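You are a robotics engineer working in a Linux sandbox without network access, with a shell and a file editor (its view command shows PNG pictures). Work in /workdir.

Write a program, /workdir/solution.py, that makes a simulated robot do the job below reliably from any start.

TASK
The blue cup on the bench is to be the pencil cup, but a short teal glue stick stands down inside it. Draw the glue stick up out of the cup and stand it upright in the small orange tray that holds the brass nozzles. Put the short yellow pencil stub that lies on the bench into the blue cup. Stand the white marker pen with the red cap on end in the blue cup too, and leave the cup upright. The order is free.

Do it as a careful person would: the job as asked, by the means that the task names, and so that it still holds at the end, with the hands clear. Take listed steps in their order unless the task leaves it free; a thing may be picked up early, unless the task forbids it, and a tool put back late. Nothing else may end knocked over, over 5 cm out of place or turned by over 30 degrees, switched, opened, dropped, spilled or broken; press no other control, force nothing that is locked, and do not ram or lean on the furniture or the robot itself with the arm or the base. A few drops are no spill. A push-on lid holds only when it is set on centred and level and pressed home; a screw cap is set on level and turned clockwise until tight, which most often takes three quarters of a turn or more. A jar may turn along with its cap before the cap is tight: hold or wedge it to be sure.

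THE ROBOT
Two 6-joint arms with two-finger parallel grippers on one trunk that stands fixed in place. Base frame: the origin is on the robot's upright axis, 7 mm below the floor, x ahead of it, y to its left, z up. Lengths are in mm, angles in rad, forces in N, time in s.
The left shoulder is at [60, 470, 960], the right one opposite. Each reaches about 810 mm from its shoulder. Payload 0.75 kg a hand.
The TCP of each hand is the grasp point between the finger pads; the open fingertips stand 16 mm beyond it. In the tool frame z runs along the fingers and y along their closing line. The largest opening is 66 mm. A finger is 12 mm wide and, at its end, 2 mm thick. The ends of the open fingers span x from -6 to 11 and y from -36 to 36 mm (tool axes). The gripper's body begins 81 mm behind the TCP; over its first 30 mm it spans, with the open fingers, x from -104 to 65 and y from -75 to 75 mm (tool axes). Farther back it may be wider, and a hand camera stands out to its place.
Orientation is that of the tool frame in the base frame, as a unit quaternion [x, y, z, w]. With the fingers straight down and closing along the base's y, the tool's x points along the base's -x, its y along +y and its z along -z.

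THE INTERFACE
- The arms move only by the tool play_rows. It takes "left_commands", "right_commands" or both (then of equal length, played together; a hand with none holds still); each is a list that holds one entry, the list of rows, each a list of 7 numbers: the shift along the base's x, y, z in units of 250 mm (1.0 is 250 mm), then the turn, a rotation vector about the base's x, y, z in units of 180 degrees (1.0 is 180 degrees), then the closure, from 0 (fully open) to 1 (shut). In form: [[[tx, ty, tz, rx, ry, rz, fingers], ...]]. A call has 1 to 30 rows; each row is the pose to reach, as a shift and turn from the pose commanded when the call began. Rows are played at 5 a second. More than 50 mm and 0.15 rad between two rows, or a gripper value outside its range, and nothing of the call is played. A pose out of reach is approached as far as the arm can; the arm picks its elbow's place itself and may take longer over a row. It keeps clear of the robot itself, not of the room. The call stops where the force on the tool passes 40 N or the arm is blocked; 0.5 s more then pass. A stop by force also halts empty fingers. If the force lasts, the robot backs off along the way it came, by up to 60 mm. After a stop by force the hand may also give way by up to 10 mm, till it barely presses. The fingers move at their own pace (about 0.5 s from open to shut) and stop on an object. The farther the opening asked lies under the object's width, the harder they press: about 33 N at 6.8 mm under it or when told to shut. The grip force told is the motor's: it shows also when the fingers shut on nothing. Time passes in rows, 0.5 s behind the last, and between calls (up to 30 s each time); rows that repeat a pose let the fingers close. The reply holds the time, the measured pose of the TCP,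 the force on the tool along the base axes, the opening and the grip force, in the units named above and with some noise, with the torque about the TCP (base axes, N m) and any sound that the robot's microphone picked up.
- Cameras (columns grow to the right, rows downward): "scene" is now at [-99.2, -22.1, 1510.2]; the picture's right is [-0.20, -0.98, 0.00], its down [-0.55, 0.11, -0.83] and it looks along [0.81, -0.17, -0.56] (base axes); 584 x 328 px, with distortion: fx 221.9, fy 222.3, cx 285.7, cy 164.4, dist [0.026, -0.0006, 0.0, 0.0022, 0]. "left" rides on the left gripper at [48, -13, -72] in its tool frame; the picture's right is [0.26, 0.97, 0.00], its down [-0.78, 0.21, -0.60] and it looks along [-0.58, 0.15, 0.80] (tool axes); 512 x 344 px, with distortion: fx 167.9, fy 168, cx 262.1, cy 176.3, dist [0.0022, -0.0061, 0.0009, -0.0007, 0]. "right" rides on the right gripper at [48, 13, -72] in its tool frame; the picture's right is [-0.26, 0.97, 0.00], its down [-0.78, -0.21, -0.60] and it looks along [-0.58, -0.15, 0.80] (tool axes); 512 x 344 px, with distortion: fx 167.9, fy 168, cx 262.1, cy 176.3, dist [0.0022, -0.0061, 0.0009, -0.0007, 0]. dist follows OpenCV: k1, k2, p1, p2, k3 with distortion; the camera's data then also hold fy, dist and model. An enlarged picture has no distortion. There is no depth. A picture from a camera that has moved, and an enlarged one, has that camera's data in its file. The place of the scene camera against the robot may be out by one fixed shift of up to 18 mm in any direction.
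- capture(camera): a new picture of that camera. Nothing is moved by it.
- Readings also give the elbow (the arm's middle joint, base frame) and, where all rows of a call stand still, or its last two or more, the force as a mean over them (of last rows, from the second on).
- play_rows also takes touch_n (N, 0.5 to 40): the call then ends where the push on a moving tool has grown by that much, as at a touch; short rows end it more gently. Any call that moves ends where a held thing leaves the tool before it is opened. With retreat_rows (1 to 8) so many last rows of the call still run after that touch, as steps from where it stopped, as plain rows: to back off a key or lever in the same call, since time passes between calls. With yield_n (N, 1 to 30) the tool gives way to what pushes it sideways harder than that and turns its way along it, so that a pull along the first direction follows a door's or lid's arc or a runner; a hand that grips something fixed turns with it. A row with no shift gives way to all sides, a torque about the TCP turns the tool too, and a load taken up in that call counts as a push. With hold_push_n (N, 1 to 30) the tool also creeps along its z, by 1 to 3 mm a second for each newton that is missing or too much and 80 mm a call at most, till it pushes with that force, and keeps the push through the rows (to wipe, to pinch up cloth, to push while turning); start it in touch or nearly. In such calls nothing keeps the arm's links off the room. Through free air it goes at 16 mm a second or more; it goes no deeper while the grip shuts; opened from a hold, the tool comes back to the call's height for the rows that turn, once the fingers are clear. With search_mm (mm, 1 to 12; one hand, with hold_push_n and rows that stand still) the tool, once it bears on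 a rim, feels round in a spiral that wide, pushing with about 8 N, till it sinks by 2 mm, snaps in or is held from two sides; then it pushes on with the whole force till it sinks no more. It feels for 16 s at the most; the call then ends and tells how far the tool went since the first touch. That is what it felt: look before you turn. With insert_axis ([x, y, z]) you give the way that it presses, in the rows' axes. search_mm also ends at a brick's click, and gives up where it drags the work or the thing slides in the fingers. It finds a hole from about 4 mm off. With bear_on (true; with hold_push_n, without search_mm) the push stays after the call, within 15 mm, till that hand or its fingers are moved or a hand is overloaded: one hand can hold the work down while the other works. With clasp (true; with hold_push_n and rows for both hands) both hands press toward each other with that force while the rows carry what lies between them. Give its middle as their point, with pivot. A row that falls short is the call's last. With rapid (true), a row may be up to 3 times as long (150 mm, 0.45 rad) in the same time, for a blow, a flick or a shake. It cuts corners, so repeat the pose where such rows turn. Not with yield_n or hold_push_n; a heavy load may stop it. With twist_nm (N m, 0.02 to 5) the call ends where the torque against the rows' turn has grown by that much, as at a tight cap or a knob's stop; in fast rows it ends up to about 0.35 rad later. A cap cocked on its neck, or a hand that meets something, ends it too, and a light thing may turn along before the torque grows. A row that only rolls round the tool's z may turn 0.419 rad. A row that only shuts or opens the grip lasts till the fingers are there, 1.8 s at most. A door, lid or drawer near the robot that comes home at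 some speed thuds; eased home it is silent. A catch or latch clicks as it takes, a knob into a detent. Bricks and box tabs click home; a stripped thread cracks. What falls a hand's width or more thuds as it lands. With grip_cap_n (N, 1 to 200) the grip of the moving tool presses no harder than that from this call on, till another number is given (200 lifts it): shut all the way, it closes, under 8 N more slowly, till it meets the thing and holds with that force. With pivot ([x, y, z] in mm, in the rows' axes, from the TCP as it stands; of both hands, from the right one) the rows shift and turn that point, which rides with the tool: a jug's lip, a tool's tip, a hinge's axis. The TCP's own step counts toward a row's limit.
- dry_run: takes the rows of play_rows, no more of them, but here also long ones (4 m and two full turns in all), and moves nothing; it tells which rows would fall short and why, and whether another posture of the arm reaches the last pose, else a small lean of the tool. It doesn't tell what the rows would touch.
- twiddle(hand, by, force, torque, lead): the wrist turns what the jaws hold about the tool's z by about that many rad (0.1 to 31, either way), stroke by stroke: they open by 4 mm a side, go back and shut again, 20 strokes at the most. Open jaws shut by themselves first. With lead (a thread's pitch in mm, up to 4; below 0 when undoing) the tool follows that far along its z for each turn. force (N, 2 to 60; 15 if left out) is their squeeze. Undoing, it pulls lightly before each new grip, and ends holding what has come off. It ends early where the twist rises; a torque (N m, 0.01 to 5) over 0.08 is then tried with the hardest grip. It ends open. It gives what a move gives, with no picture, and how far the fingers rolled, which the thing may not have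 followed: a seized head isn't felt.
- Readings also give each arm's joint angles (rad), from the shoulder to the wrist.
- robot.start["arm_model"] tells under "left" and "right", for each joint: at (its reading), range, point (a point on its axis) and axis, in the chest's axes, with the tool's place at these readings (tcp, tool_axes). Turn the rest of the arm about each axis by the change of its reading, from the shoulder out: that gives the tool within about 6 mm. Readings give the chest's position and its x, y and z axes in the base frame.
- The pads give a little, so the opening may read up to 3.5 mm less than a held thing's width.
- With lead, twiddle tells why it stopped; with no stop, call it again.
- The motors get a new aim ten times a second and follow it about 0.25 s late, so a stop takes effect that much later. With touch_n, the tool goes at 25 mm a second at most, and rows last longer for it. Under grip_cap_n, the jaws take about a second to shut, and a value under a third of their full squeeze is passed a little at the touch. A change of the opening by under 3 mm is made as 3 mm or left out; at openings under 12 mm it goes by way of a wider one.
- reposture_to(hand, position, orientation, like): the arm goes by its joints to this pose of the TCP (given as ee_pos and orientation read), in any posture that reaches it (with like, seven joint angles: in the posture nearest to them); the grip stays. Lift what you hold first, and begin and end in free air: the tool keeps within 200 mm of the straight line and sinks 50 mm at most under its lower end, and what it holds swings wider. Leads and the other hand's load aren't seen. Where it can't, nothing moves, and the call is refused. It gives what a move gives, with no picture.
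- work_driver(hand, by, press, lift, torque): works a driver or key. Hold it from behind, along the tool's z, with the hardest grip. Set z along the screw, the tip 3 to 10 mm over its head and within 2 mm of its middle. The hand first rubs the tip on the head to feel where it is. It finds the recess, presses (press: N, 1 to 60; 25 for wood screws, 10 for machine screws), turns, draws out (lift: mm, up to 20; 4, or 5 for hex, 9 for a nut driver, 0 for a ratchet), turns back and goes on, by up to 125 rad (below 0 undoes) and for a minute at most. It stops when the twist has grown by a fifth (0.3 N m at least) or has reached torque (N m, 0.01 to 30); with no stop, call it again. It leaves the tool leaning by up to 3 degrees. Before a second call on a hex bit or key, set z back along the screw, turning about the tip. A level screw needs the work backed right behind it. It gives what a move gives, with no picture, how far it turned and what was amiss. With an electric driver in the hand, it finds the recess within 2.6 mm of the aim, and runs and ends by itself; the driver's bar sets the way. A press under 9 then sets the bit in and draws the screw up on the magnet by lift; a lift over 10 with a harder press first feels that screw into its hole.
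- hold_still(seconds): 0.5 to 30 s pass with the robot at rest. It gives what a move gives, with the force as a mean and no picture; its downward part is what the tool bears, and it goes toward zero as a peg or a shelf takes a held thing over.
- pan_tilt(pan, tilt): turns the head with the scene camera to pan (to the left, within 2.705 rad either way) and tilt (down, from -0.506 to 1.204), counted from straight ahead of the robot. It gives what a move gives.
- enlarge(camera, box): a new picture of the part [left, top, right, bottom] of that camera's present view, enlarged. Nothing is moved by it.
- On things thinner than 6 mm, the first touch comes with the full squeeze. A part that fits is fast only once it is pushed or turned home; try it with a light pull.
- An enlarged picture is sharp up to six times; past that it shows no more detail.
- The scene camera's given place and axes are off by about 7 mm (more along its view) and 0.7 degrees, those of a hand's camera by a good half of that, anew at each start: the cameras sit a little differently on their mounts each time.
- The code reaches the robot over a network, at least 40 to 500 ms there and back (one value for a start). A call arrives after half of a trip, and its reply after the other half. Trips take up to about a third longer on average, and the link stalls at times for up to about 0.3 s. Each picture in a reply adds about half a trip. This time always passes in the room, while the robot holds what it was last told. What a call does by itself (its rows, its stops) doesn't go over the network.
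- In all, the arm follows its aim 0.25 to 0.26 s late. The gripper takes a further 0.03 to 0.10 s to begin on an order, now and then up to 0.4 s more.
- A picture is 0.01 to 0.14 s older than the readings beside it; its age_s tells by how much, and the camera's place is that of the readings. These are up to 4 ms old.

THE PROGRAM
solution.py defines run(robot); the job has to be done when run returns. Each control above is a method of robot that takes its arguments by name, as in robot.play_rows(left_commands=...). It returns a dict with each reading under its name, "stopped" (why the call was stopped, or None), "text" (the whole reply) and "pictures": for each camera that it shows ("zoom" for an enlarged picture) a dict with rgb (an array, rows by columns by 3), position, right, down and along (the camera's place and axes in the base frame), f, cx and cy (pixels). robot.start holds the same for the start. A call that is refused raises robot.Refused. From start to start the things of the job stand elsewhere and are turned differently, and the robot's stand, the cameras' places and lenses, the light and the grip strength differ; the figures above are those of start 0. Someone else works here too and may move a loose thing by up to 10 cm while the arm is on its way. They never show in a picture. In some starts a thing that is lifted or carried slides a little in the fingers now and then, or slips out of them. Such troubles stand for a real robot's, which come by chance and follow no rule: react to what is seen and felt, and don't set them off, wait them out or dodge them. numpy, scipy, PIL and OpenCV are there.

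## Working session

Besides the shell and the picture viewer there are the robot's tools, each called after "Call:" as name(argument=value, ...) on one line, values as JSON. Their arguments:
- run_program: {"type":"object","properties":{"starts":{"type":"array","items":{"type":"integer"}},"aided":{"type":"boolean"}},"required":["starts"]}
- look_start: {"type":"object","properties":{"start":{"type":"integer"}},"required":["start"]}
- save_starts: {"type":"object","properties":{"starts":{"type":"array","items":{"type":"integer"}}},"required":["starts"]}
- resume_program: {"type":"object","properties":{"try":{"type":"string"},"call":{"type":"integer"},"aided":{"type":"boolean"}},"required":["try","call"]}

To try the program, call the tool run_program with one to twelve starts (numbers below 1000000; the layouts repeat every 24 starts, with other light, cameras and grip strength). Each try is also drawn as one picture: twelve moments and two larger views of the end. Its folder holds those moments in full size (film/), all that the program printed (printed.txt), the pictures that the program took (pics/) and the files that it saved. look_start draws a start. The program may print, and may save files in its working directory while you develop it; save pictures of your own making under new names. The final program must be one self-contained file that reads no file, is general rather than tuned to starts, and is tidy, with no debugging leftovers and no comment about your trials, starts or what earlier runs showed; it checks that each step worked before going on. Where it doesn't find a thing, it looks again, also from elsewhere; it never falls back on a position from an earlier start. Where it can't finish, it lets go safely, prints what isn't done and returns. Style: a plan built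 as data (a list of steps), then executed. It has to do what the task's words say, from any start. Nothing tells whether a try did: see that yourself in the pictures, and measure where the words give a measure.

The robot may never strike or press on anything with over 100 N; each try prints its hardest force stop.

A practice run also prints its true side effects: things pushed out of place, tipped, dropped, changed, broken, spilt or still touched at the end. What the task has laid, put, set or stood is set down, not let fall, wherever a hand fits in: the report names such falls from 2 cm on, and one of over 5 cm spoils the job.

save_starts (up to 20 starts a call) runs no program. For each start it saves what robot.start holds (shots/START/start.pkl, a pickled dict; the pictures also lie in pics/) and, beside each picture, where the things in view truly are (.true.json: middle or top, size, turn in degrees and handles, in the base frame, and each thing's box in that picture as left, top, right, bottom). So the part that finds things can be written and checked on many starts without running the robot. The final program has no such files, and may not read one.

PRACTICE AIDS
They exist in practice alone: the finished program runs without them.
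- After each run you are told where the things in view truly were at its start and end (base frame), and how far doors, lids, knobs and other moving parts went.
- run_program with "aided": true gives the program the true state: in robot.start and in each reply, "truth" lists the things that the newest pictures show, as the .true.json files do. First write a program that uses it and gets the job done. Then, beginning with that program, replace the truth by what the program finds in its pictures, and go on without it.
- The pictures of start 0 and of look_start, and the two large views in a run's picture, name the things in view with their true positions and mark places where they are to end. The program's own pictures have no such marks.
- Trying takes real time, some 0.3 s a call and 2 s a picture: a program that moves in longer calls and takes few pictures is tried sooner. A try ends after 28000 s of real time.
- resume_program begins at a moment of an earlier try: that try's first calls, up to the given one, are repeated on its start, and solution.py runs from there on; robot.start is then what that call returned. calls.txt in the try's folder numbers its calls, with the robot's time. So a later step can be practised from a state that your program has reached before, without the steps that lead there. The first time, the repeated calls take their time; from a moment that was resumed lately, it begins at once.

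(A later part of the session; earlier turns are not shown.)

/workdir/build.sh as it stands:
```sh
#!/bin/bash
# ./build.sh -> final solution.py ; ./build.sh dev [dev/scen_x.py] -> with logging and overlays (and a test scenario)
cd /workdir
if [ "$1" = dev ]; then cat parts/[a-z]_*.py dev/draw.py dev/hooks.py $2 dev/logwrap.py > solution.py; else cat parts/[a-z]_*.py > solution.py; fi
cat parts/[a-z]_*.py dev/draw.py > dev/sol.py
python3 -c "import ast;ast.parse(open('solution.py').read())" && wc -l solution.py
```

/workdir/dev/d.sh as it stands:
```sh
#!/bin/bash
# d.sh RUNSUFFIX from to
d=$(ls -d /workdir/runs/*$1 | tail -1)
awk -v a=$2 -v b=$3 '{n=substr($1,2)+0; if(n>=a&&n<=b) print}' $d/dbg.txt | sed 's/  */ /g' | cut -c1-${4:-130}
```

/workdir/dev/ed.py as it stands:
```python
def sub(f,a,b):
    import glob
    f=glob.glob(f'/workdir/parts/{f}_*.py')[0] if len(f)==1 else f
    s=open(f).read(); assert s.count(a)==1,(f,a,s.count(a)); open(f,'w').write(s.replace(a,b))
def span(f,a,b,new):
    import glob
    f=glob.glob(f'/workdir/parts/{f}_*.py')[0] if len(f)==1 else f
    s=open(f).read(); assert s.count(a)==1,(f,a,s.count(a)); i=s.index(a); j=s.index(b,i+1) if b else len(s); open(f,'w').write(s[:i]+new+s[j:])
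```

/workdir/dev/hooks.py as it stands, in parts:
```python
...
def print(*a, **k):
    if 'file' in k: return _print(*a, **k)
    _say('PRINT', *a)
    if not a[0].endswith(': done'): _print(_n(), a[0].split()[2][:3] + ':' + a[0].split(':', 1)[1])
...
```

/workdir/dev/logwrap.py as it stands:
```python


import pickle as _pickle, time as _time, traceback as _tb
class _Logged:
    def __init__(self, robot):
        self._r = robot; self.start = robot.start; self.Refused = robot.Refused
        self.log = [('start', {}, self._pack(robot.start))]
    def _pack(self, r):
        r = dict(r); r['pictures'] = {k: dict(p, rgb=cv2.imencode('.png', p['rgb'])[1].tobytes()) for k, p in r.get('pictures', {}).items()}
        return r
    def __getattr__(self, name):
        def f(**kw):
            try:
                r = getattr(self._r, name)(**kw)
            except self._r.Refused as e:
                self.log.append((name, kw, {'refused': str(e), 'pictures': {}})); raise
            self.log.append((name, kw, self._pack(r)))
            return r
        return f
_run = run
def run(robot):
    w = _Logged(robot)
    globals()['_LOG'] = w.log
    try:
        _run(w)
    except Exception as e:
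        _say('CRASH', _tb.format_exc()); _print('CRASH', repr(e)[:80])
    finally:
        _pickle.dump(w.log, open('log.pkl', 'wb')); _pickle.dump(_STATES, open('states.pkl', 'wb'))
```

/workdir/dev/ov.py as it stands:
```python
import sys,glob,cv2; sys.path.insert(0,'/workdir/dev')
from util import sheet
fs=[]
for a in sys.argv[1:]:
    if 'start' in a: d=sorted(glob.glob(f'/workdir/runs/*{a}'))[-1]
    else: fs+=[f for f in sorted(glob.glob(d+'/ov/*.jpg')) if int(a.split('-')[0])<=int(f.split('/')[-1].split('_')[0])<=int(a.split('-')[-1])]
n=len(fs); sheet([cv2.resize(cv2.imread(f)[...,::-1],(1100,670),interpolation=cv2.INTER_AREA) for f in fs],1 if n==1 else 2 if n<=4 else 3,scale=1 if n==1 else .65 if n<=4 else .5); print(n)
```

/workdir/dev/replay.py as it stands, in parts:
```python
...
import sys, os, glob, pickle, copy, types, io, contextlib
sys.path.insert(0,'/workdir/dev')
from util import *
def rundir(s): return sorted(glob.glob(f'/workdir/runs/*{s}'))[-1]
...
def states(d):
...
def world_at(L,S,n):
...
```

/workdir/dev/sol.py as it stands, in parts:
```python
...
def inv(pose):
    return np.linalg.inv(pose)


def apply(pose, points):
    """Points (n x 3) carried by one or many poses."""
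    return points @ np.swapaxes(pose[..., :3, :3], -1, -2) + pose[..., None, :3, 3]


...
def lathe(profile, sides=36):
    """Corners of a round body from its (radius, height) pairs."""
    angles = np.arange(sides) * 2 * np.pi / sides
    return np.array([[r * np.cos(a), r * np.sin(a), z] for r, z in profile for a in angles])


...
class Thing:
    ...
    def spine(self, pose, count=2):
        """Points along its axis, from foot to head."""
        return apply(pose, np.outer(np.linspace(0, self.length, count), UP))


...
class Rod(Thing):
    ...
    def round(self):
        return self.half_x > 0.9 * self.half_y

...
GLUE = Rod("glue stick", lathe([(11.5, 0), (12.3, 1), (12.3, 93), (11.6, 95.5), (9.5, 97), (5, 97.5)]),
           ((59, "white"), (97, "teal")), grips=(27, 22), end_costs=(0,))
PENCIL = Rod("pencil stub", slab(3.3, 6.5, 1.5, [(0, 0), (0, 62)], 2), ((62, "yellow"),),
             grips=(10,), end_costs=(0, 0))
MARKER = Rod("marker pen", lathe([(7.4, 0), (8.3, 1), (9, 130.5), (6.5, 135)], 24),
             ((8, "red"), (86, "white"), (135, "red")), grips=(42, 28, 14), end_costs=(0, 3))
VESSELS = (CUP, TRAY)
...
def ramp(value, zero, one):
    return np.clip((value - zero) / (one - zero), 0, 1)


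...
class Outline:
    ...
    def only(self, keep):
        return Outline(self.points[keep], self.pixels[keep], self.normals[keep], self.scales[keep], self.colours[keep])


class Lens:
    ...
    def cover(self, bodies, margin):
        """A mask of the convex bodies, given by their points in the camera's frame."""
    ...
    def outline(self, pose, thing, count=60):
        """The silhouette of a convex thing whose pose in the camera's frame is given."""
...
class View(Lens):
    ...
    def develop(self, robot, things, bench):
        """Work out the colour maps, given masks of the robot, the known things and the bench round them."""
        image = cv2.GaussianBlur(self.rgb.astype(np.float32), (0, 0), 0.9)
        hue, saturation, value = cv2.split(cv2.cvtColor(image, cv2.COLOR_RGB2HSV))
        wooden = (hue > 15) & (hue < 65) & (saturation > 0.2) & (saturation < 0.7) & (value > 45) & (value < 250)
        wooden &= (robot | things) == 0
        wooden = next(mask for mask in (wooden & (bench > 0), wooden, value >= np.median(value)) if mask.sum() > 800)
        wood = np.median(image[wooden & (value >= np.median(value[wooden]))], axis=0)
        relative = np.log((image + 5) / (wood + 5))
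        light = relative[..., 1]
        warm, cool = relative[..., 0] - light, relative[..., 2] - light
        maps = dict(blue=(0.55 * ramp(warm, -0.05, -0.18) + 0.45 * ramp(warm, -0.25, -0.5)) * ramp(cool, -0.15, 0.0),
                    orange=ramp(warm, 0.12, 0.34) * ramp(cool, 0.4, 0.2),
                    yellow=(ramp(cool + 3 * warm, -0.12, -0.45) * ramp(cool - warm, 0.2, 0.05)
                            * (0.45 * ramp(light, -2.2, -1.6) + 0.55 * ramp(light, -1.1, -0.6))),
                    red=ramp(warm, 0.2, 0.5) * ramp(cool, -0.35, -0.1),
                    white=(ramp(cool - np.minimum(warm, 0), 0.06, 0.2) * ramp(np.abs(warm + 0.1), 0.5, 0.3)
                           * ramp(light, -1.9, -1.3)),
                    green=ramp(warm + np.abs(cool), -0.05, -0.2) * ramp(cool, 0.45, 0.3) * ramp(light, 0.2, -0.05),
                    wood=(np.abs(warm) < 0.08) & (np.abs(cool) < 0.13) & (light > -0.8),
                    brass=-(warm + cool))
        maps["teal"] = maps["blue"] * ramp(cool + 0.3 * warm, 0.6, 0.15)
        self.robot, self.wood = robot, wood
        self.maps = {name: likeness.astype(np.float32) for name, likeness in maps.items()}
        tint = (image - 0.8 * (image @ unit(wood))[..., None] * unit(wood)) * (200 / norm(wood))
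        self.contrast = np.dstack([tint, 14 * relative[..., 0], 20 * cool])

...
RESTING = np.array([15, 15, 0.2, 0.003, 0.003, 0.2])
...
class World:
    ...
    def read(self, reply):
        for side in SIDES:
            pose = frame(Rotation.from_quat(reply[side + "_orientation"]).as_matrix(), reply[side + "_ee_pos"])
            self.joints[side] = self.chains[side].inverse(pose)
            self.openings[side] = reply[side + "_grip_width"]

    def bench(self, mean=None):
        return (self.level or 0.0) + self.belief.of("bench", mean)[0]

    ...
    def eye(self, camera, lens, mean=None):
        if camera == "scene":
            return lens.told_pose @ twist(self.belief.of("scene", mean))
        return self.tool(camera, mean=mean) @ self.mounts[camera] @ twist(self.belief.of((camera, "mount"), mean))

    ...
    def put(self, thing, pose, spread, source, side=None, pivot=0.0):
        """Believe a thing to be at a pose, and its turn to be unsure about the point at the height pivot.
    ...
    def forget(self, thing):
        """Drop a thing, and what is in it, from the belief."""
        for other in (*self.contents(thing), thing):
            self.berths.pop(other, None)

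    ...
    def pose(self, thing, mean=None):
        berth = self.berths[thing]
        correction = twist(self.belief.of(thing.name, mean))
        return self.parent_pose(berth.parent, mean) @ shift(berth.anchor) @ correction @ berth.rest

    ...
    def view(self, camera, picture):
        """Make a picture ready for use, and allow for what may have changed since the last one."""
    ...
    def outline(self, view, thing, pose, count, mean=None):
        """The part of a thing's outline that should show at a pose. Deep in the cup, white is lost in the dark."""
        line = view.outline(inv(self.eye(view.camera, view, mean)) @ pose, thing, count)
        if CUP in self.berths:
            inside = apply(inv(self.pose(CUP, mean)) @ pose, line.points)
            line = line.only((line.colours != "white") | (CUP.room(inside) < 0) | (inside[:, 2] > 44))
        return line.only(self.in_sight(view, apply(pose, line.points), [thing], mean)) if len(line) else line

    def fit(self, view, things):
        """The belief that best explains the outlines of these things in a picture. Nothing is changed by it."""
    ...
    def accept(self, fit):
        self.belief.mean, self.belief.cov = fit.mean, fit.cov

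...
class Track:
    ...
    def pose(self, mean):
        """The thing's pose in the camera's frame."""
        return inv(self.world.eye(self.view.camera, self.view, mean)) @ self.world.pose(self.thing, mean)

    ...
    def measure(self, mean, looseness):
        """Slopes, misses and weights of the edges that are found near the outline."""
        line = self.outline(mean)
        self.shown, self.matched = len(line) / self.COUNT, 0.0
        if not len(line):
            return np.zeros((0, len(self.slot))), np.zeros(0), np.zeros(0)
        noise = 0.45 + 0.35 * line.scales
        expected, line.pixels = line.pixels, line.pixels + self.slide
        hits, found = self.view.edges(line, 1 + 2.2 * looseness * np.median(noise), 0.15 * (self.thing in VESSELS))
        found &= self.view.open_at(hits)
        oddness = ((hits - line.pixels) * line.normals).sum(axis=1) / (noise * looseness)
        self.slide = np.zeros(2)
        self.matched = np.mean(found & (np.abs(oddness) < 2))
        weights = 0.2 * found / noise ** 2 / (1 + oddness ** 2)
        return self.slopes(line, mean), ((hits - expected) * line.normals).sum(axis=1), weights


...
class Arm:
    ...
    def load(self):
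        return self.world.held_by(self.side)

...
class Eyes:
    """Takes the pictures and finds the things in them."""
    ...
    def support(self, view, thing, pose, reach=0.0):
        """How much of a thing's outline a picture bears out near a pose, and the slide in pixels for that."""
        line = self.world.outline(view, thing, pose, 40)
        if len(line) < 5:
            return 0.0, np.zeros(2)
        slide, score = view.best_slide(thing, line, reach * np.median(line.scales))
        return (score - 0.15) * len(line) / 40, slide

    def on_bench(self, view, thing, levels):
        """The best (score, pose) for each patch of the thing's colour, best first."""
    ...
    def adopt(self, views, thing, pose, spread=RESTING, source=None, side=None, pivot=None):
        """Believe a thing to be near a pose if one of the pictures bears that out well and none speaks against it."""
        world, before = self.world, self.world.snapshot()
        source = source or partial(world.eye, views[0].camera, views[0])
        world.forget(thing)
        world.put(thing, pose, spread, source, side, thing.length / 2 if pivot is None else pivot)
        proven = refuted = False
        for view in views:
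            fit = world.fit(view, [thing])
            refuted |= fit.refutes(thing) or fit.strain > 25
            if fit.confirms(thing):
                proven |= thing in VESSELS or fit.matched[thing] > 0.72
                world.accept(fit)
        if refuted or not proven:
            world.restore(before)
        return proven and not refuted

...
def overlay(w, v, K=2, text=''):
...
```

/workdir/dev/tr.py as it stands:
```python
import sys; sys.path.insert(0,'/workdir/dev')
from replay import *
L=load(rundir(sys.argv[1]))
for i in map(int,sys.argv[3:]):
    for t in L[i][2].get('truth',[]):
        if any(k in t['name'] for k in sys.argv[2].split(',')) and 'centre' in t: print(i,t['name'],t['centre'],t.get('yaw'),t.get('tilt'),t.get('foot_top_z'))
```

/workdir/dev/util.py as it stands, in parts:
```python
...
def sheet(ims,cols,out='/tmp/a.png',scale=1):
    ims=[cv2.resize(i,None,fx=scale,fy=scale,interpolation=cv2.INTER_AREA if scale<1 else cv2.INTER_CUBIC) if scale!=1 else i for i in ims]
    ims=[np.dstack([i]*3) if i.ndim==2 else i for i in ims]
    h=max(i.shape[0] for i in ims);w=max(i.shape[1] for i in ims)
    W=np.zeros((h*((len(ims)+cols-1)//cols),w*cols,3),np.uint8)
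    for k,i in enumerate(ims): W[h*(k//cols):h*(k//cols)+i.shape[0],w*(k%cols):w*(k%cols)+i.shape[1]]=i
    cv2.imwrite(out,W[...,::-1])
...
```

```bash
cd /workdir && dev/d.sh 022_start97 148 165 | grep -v " line"; dev/d.sh 022_start101 46 90; python3 dev/tr.py 022_start101 glue 53 57 61; python3 dev/ov.py 022_start97 153-157 022_start101 52-62
```

```text
[148] grip right 0 -> 0.0
[148] PRINT stand the marker pen in the cup: the fingers didn't close on the marker pen
[149] grip right 8.0 -> 8.0
[153] travel right [ 277.9 -445.1 1129.1] [0.1, -0.49, 1.8, 0.0, 1.75, 0.0]
[154] obs scene strain 0 tra 0.28/1.00 cup 1.00/1.00 pen 0.60/0.97 mar 1.00/0.00 bench 859.1
[155] obs scene strain 0 cup 0.50/0.97 pen 0.60/0.92 mar 1.00/0.00 bench 859.0
[157] adopt marker pen False strain 0 mar 1.00/0.52 [ 705.2 -242.8 868. ] tilt 90
[159] adopt marker pen False strain 0 mar 1.00/0.47 [ 705.3 -242.7 868. ] tilt 90
[160] obs scene strain 0 tra 0.60/1.00 cup 1.00/0.97 glu 0.80/0.67 pen 0.60/0.89 bench 859.0
[160] adopt marker pen False strain 0 mar 0.63/0.08 [519.7 -31.7 868.1] tilt 0
[160] adopt marker pen False strain 0 mar 0.62/0.16 [549.7 -36.7 873.1] tilt 34
[161] obs scene strain 0 tra 0.90/1.00 cup 0.60/0.97 glu 1.00/0.77 pen 0.60/0.89 bench 858.9
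[161] adopt marker pen False strain 1 mar 0.68/0.39 [519. 192.4 861.9] tilt 0
[161] adopt marker pen False strain 0 mar 0.57/0.15 [472.1 175. 870.6] tilt 76
[162] grip right 66.0 -> 66.0
[164] travel right [ 530.3 -40.3 1036.1] [0.66, 0.53, 1.1, 0.36, 0.81, 2.23]
[165] obs right strain 1 tra 0.92/0.98 cup 1.00/1.00 glu 0.77/0.96 pen 1.00/0.00 bench 858.9
[46] line left [547.6 18.8 958.9] miss [-1.5 -0.9 0.3]
[47] line left [550.5 19. 958.4] miss [ 1.4 -0.7 -0.2]
[48] line left [548.9 19.4 955.1] miss [-0.2 -0.4 -3.5]
[49] grip left 0 -> 23.4
[50] line left [ 547.7 18.2 1055.2] miss [-0.7 -1. 0.1]
[52] travel left [ 413.4 204.4 1034.2] [0.84, 0.47, 1.06, -0.46, 1.9, 2.28]
[53] obs scene strain 0 tra 1.00/0.98 cup 1.00/0.98 glu 0.42/1.00 pen 1.00/1.00 bench 865.7
[54] obs left strain 1 tra 0.55/0.97 glu 0.72/1.00 bench 864.4
[55] travel left [416.4 274.5 987.3] [0.79, 0.5, 1.36, -0.67, 1.85, 2.27]
[56] obs scene strain 7 tra 0.85/0.98 cup 0.25/1.00 glu 0.32/0.89 pen 1.00/1.00 bench 865.4
[57] obs left strain 12 glu 0.72/1.00 tra 0.12/0.00 bench 862.8
[58] line left [410.7 269.3 976.1] miss [-0.7 -0.3 -0.2]
[59] line left [411.8 270.6 959.3] miss [0.4 0.9 1.1]
[60] obs scene strain 0 tra 0.75/1.00 cup 0.15/1.00 glu 0.38/0.57 pen 1.00/1.00 bench 863.1
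[61] obs left strain 7 tra 0.23/0.57 glu 0.72/0.72 bench 860.2
[62] line left [412. 271.8 953.7] miss [-1.3 -0.3 4.1]
[63] line left [412.9 272. 953.8] miss [-0.4 -0.2 4.2]
[64] line left [413.3 272.4 953.7] miss [0. 0.3 4.1]
[65] line left [413.9 272.6 953.4] miss [0.6 0.4 3.8]
[66] line left [414.2 272.5 953.4] miss [0.9 0.4 3.8]
[67] line left [414.8 272.6 952.5] miss [ 1.5 0.4 11.9]
[68] line left [415.1 272.7 952.4] miss [0.3 0.1 0.9]
[68] PRINT stand the glue stick in the tray: the glue stick doesn't reach the floor of the tray
[69] line left [ 418.8 272.3 1018.3] miss [ 3.4 -1.2 -18.9]
[70] line left [ 420.6 270.8 1097.4] miss [ 1.9 -1.5 -5.8]
[72] travel left [ 278.4 445.5 1140.6] [0.1, -0.49, 1.8, 0.0, 1.75, 0.0]
[73] obs scene strain 2 tra 1.00/0.98 pen 1.00/0.98 bench 860.7
[75] travel left [ 415.1 204.2 1036. ] [0.81, 0.45, 1.09, -0.43, 1.84, 2.27]
[76] obs scene strain 4 tra 1.00/1.00 cup 1.00/1.00 glu 0.48/1.00 mar 0.15/0.89 pen 1.00/1.00 bench 861.1
[77] obs left strain 1 tra 0.77/0.98 glu 0.73/1.00 bench 861.4
[78] travel left [418.5 249.9 988.2] [0.76, -0.03, 2.04, -0.75, 0.77, 1.29]
[79] obs scene strain 0 tra 0.80/1.00 cup 0.42/1.00 glu 0.27/0.56 pen 1.00/1.00 bench 861.5
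[80] obs left strain 2 tra 0.35/1.00 cup 0.35/1.00 glu 0.73/0.84 bench 859.9
[81] line left [419.8 249.4 978.8] miss [ 1.5 -0.6 2.8]
[82] line left [417. 248.1 959.9] miss [-1.3 -1.9 1.8]
[83] obs scene strain 5 tra 0.62/0.97 cup 0.27/0.94 glu 0.18/0.55 pen 1.00/1.00 bench 859.8
[84] obs left strain 9 tra 0.42/1.00 cup 0.27/1.00 glu 0.73/0.59 bench 859.7
[85] line left [418.9 250. 951.6] miss [ 0.7 -0.4 -0.1]
[86] line left [420.2 250.8 948.8] miss [2. 0.4 6. ]
[87] line left [420.3 250.8 948.8] miss [ 0.1 -0. 1. ]
[88] grip left 32.6 -> 33.1
[89] grip left 48.6 -> 48.2
[90] line left [408.4 251.8 966.3] miss [ 1. -0. -1.3]
53 glue stick [414.0, 198.0, 1000.0] 13.0 19 [949.0, 1050.0]
57 glue stick [416.0, 278.0, 952.0] 13.0 1 [903.0, 1000.0]
61 glue stick [412.0, 275.0, 920.0] 13.0 1 [871.0, 969.0]
9
```

View /tmp/a.png

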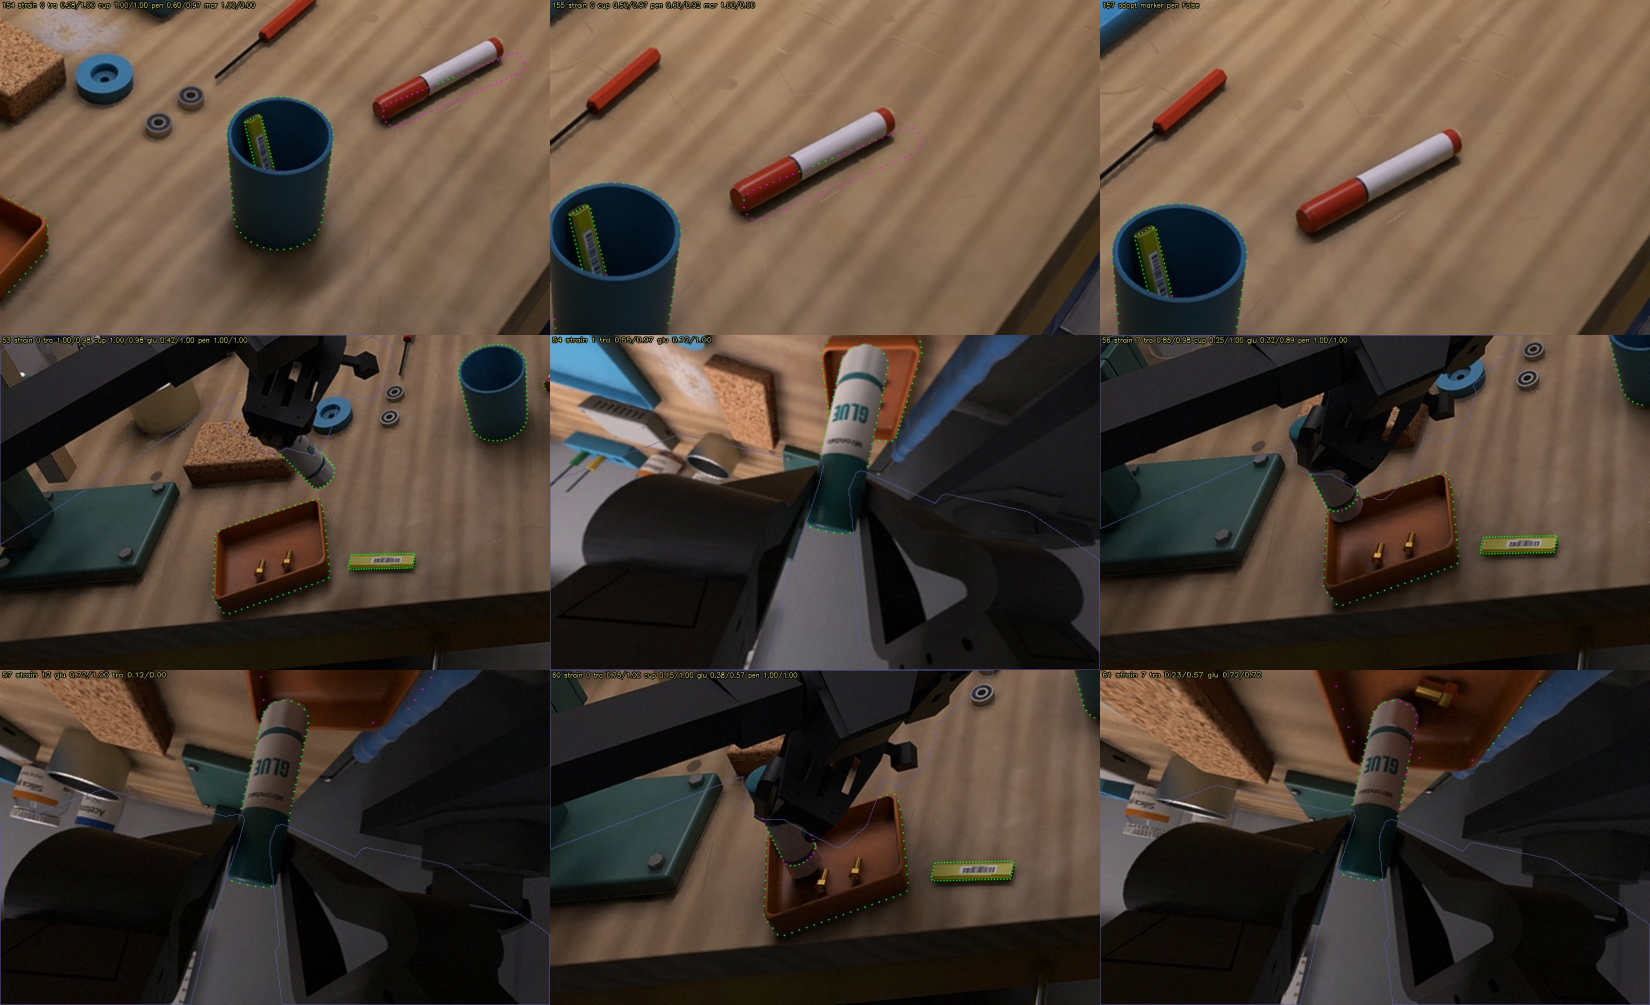

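```bash
cd /workdir; grep -H "adopt \(marker\|pencil\).*False.*tilt 90" runs/*/dbg.txt | sed 's/runs.//; s/.dbg.txt//; s/  */ /g' | awk '{print $1,$3,$9}' | tr '\n' ';' | cut -c1-1500; ./build.sh dev; cat > /tmp/t.py <<'E'
import sys,time; sys.path.insert(0,'/workdir/dev')
from replay import *
from sol import *
ims=[]
for r,n in (('022_start97',157),('018_start63',141)):
    d=rundir(r); L=load(d); S=states(d)
    class R: start=L[0][2]
    w,v=world_at(L,S,n); e=Eyes(R,w)
    s,p=e.on_bench(v,MARKER,[w.bench()])[0]; print(s,MARKER.spine(p).round())
    w.put(MARKER,p,RESTING,partial(w.eye,'scene',v),None,67); ims.append(overlay(w,v,2,''))
    f=w.fit(v,[MARKER]); w.accept(f); ims.append(overlay(w,v,2,'')); print(f.matched)
    ims.append(cv2.resize((255*np.dstack([v.maps['red'],v.maps['white'],v.maps['white']])).astype(np.uint8),None,fx=2,fy=2))
sheet([i[130:530,300:860] for i in ims],3,scale=.9)
E
python3 /tmp/t.py
```

```text
012_start5:[183] pencil 1.00/0.52;012_start5:[192] pencil 1.00/0.60;016_start19:[30] marker 1.00/0.72;016_start19:[32] marker 1.00/0.70;018_start63:[141] marker 1.00/0.62;018_start63:[143] marker 1.00/0.62;020_start67:[29] marker 1.00/0.72;020_start67:[31] marker 1.00/0.72;020_start72:[30] marker 1.00/0.70;020_start72:[31] marker 1.00/0.70;022_start78:[162] marker 1.00/0.63;022_start78:[164] marker 1.00/0.67;022_start97:[29] marker 1.00/0.50;022_start97:[31] marker 1.00/0.53;022_start97:[157] marker 1.00/0.52;022_start97:[159] marker 1.00/0.47;022_start97:[183] marker 1.00/0.47;022_start97:[185] marker 1.00/0.48;022_start97:[193] marker 1.00/0.48;022_start97:[195] marker 1.00/0.50;022_start97:[201] marker 1.00/0.55;022_start97:[203] marker 1.00/0.50;022_start97:[209] marker 1.00/0.52;022_start97:[211] marker 1.00/0.55;
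1748 solution.py
0.62662923 [[ 705. -243.  868.]
 [ 630. -131.  868.]]
{<sol.Rod object at 0x7f9f442c16d0>: np.float64(0.5166666666666667)}
0.8258093 [[ 585. -314.  880.]
 [ 585. -179.  880.]]
{<sol.Rod object at 0x7f9f442c16d0>: np.float64(0.6)}
```

View /tmp/a.png

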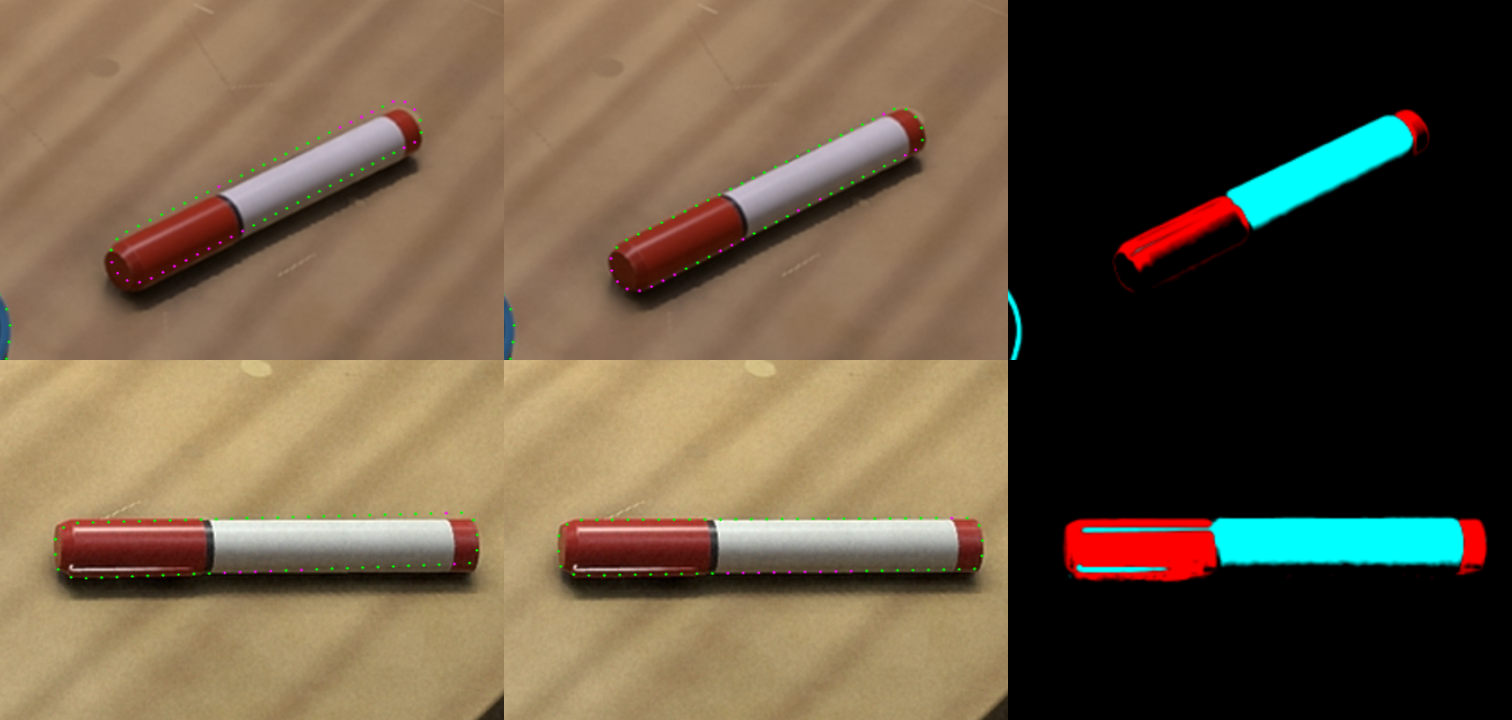

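```bash
cd /workdir && cat > dev/benchcases.py <<'E'
import sys,re; sys.path.insert(0,'/workdir/dev')
from replay import *
F='/workdir/dev/benchcases.pkl'
C=pickle.load(open(F,'rb')) if os.path.exists(F) else {}
if __name__=='__main__':
    for d in sorted(glob.glob('/workdir/runs/*')):
        name=os.path.basename(d)
        if int(name[:3])<14 or not os.path.exists(d+'/states.pkl') or name in C: continue
        L=pickle.load(open(d+'/log.pkl','rb')); S=states(d); o=[]; last={}
        for l in open(d+'/dbg.txt'):
            m=re.match(r'\[(\d+)\] adopt (marker pen|pencil stub|glue stick) (\w+) .*tilt 90',l)
            if m and int(m[1])-last.get(m[2],-99)>60:
                n=int(m[1]); last[m[2]]=n; o.append((n,m[2],m[3],L[n],S[n]))
        st=dict(L[0][2]); C[name]=(st,o)
    pickle.dump(C,open(F,'wb'))
def dec(r): return dict(r,pictures={k:dict(p,rgb=cv2.imdecode(np.frombuffer(p['rgb'],np.uint8),1)) for k,p in r['pictures'].items()})
def cases(which):
    for name,(st,o) in C.items():
        for n,t,ok,l,s in o:
            if which in t:
                L={0:(0,0,dec(st)),n:(l[0],l[1],dec(l[2]))}; w,v=world_at(L,{n:s},n)
                class R: start=L[0][2]
                yield f'{name[1:3]}_{name[9:]}:{n}',ok,w,v,R
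E
python3 dev/benchcases.py; cat > dev/benchtest.py <<'E'
from benchcases import *
from sol import *
T={'marker':MARKER,'pencil':PENCIL,'glue':GLUE}
for k in sys.argv[1:]:
    t=T[k]; out=[]; cols=[]
    for name,ok,w,v,R in cases(k):
        e=Eyes(R,w); w.forget(t); c=e.on_bench(v,t,[w.bench()])
        if not c: out.append((0,0,0,name)); continue
        s,p=c[0]
        w.put(t,p,RESTING,partial(w.eye,v.camera,v),None,t.length/2); f=w.fit(v,[t]); w.accept(f)
        out.append((f.matched.get(t,0),s,e.support(v,t,w.pose(t))[0],name))
        if t is MARKER:
            image=cv2.GaussianBlur(v.rgb.astype(np.float32),(0,0),.9); r=np.log((image+5)/(v.wood+5))
            m=v.cover([apply(inv(w.eye(v.camera,v))@w.pose(t),lathe([(7.5,92),(7.5,130)]))],0)>0
            wa,co=(r[...,0]-r[...,1])[m],(r[...,2]-r[...,1])[m]; cols.append([*np.percentile(wa,[10,50,90]),*np.percentile(co,[10,50,90]),np.percentile(co+.4*wa,5)])
    out.sort(); print(k,len(out),'median %.2f'%np.median([o[0] for o in out]),' '.join('%.2f/%.2f/%.2f %s;'%o for o in out[:10 if k!='glue' else 99]))
    if cols: print(np.percentile(cols,[0,10,50,100],axis=0).round(2))
E
cd dev; python3 benchtest.py marker & python3 benchtest.py pencil glue; wait
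```

```text
marker 76 median 0.92 0.50/0.62/0.51 22_97:29; 0.52/0.63/0.52 22_97:157; 0.60/0.83/0.78 18_63:141; 0.63/0.65/0.50 22_78:162; 0.70/0.60/0.75 16_19:30; 0.70/0.77/0.79 20_72:30; 0.72/0.73/0.77 20_67:29; 0.75/0.64/0.74 18_58:126; 0.75/0.70/0.73 14_10:30; 0.77/0.71/0.58 17_52:30;
[[-0.2   0.66  0.76 -0.66 -0.24  0.11 -0.31]
 [-0.17  0.72  0.86 -0.29 -0.01  0.14 -0.01]
 [ 0.36  0.81  0.97 -0.    0.18  0.26  0.18]
 [ 0.77  1.03  1.14  0.32  0.51  0.59  0.51]]
pencil 72 median 0.98 0.85/0.65/0.84 21_77:99; 0.87/0.69/0.74 21_76:98; 0.88/0.76/0.70 20_72:130; 0.90/0.66/0.80 21_75:178; 0.90/0.67/0.85 16_21:91; 0.90/0.79/0.78 14_18:30; 0.90/0.83/0.85 20_69:29; 0.90/0.84/0.84 16_21:29; 0.90/0.85/0.73 21_77:261; 0.92/0.69/0.84 18_62:28;
glue 27 median 0.40 0.23/0.27/0.14 16_49:24; 0.28/0.43/0.37 18_65:23; 0.30/0.36/0.34 16_50:23; 0.32/0.33/0.35 14_17:23; 0.32/0.42/0.41 16_19:23; 0.32/0.44/0.41 20_69:24; 0.33/0.30/0.30 16_23:27; 0.33/0.38/0.41 14_16:24; 0.37/0.36/0.37 16_51:22; 0.37/0.44/0.43 14_13:24; 0.38/0.33/0.33 14_15:23; 0.38/0.36/0.33 16_22:22; 0.38/0.42/0.40 21_75:23; 0.40/0.38/0.27 14_18:23; 0.40/0.43/0.33 19_66:23; 0.43/0.40/0.41 18_61:22; 0.43/0.44/0.39 21_77:23; 0.45/0.31/0.32 14_14:23; 0.47/0.43/0.43 14_5:22; 0.48/0.42/0.44 19_53:24; 0.50/0.37/0.31 14_10:23; 0.83/0.73/0.65 20_73:57; 0.88/0.81/0.75 20_70:59; 0.95/0.85/0.74 19_53:97; 0.98/0.84/0.80 19_68:62; 1.00/0.84/0.76 19_57:63; 1.00/0.84/0.82 20_73:121;
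```

```bash
cd /workdir && python3 - <<'E'
import sys; sys.path.insert(0,'dev')
from ed import *
sub('c','red=ramp(warm, 0.2, 0.5) * ramp(cool, -0.35, -0.1),','red=ramp(warm, 0.2, 0.5) * ramp(cool + 0.8 * warm, -0.05, 0.2),')
sub('d','''        """The part of a thing's outline that should show at a pose. Deep in the cup, white is lost in the dark."""
        line = view.outline(inv(self.eye(view.camera, view, mean)) @ pose, thing, count)
''','''        """The part of a thing's outline that should show at a pose.

        Deep in the cup, white is lost in the dark. From afar, the glue stick's stripe would pass for its foot.
        """
        line = view.outline(inv(self.eye(view.camera, view, mean)) @ pose, thing, count)
        if thing is GLUE and view.camera == "scene":
            line = line.only(line.points[:, 2] > 3)
''')
sub('f','proven |= thing in VESSELS or fit.matched[thing] > 0.72','proven |= world.berths[thing].parent == "bench" or fit.matched[thing] > 0.72')
E
./build.sh dev; cd dev; python3 benchtest.py marker & python3 benchtest.py glue; wait; cd ..; python3 dev/findtest.py | tail -8 &
mkdir -p /tmp/v; cd /workdir; sed 's/0.15 \* (self.thing in VESSELS)/0.15 * (self.world.berths[self.thing].parent == "bench")/' dev/sol.py > /tmp/v/sol.py; cd dev; python3 -c "
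import sys; sys.path.insert(0,'/tmp/v'); import sol; sys.argv=['x','marker','glue']; exec(open('benchtest.py').read())"; wait
```

```text
1753 solution.py
glue 27 median 0.42 0.22/0.34/0.31 14_5:22; 0.26/0.34/0.26 20_69:24; 0.27/0.36/0.37 18_61:22; 0.29/0.24/0.21 16_23:27; 0.29/0.25/0.24 14_15:23; 0.31/0.26/0.17 14_18:23; 0.34/0.35/0.33 18_65:23; 0.35/0.27/0.26 14_10:23; 0.38/0.27/0.25 16_51:22; 0.38/0.35/0.33 21_77:23; 0.40/0.27/0.25 16_22:22; 0.40/0.35/0.31 16_19:23; 0.40/0.34/0.28 19_66:23; 0.42/0.26/0.21 14_17:23; 0.42/0.31/0.22 14_16:24; 0.44/0.33/0.31 21_75:23; 0.48/0.40/0.33 14_13:24; 0.50/0.27/0.27 14_14:23; 0.52/0.36/0.35 19_53:24; 0.81/0.28/0.25 16_50:23; 0.81/0.63/0.61 20_70:59; 0.96/0.70/0.64 19_53:97; 0.96/0.68/0.66 20_73:57; 0.96/0.27/0.25 16_49:24; 1.00/0.69/0.65 19_68:62; 1.00/0.69/0.61 19_57:63; 1.00/0.74/0.72 20_73:121;
marker 76 median 0.92 0.58/0.83/0.77 18_63:141; 0.70/0.60/0.75 16_19:30; 0.70/0.77/0.81 20_72:30; 0.72/0.73/0.77 20_67:29; 0.72/0.83/0.67 22_97:157; 0.73/0.80/0.68 22_78:162; 0.73/0.80/0.82 14_10:30; 0.75/0.64/0.77 18_58:126; 0.75/0.75/0.66 22_97:29; 0.82/0.73/0.68 17_52:30;
[[-0.2   0.66  0.76 -0.67 -0.25  0.11 -0.33]
 [-0.18  0.72  0.86 -0.29 -0.01  0.14 -0.01]
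 [ 0.36  0.81  0.97 -0.    0.18  0.26  0.18]
 [ 0.76  1.03  1.14  0.32  0.51  0.59  0.51]]
marker 76 median 0.95 0.75/0.73/0.77 20_67:29; 0.80/0.83/0.77 18_63:141; 0.82/0.75/0.65 22_97:29; 0.82/0.80/0.68 22_78:162; 0.85/0.56/0.73 16_50:30; 0.87/0.51/0.69 21_74:30; 0.87/0.64/0.77 18_58:126; 0.87/0.73/0.68 17_52:30; 0.88/0.76/0.68 19_68:31; 0.88/0.77/0.71 18_64:31;
[[-0.2   0.66  0.76 -0.67 -0.24  0.11 -0.33]
 [-0.17  0.72  0.86 -0.29 -0.01  0.14 -0.01]
 [ 0.36  0.81  0.97 -0.    0.18  0.26  0.18]
 [ 0.76  1.03  1.14  0.32  0.51  0.59  0.51]]
glue 27 median 0.42 0.22/0.34/0.31 14_5:22; 0.26/0.34/0.26 20_69:24; 0.27/0.36/0.37 18_61:22; 0.29/0.24/0.21 16_23:27; 0.29/0.25/0.24 14_15:23; 0.31/0.26/0.17 14_18:23; 0.32/0.35/0.33 18_65:23; 0.35/0.27/0.26 14_10:23; 0.38/0.27/0.25 16_51:22; 0.38/0.35/0.33 21_77:23; 0.40/0.27/0.25 16_22:22; 0.40/0.35/0.31 16_19:23; 0.40/0.34/0.28 19_66:23; 0.42/0.26/0.21 14_17:23; 0.42/0.31/0.22 14_16:24; 0.44/0.33/0.31 21_75:23; 0.48/0.40/0.33 14_13:24; 0.50/0.27/0.27 14_14:23; 0.52/0.36/0.36 19_53:24; 0.81/0.28/0.25 16_50:23; 0.88/0.63/0.61 20_70:59; 0.96/0.70/0.64 19_53:97; 0.96/0.27/0.25 16_49:24; 1.00/0.68/0.66 20_73:57; 1.00/0.69/0.65 19_68:62; 1.00/0.69/0.61 19_57:63; 1.00/0.74/0.72 20_73:121;
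('tray', 2) true [(0.74, 47), (0.76, 44)] false [(0.49, 29), (0.41, 37)]
('tray', 4) true [(0.82, 47), (0.83, 44)] false [(0.18, 30), (0.17, 43)]
('marker pen', 2) true [(0.57, 36), (0.57, 26)] false [(0.22, 24), (0.22, 44)]
('marker pen', 5) true [(0.57, 26), (0.72, 43)] false [(0.49, 24), (0.3, 28)]
('pencil stub', 2) true [(0.51, 34), (0.56, 33)] false [(0.33, 41), (0.31, 35)]
('pencil stub', 6) true [(0.61, 37), (0.67, 26)] false [(0.0, 24), (0.0, 25)]
('glue stick', 2) true [(0.0, 34), (0.0, 44)] false [(0.36, 37), (0.36, 29)]
('glue stick', 3) true [(0.0, 34), (0.0, 39)] false [(0.35, 24), (0.34, 28)]
```

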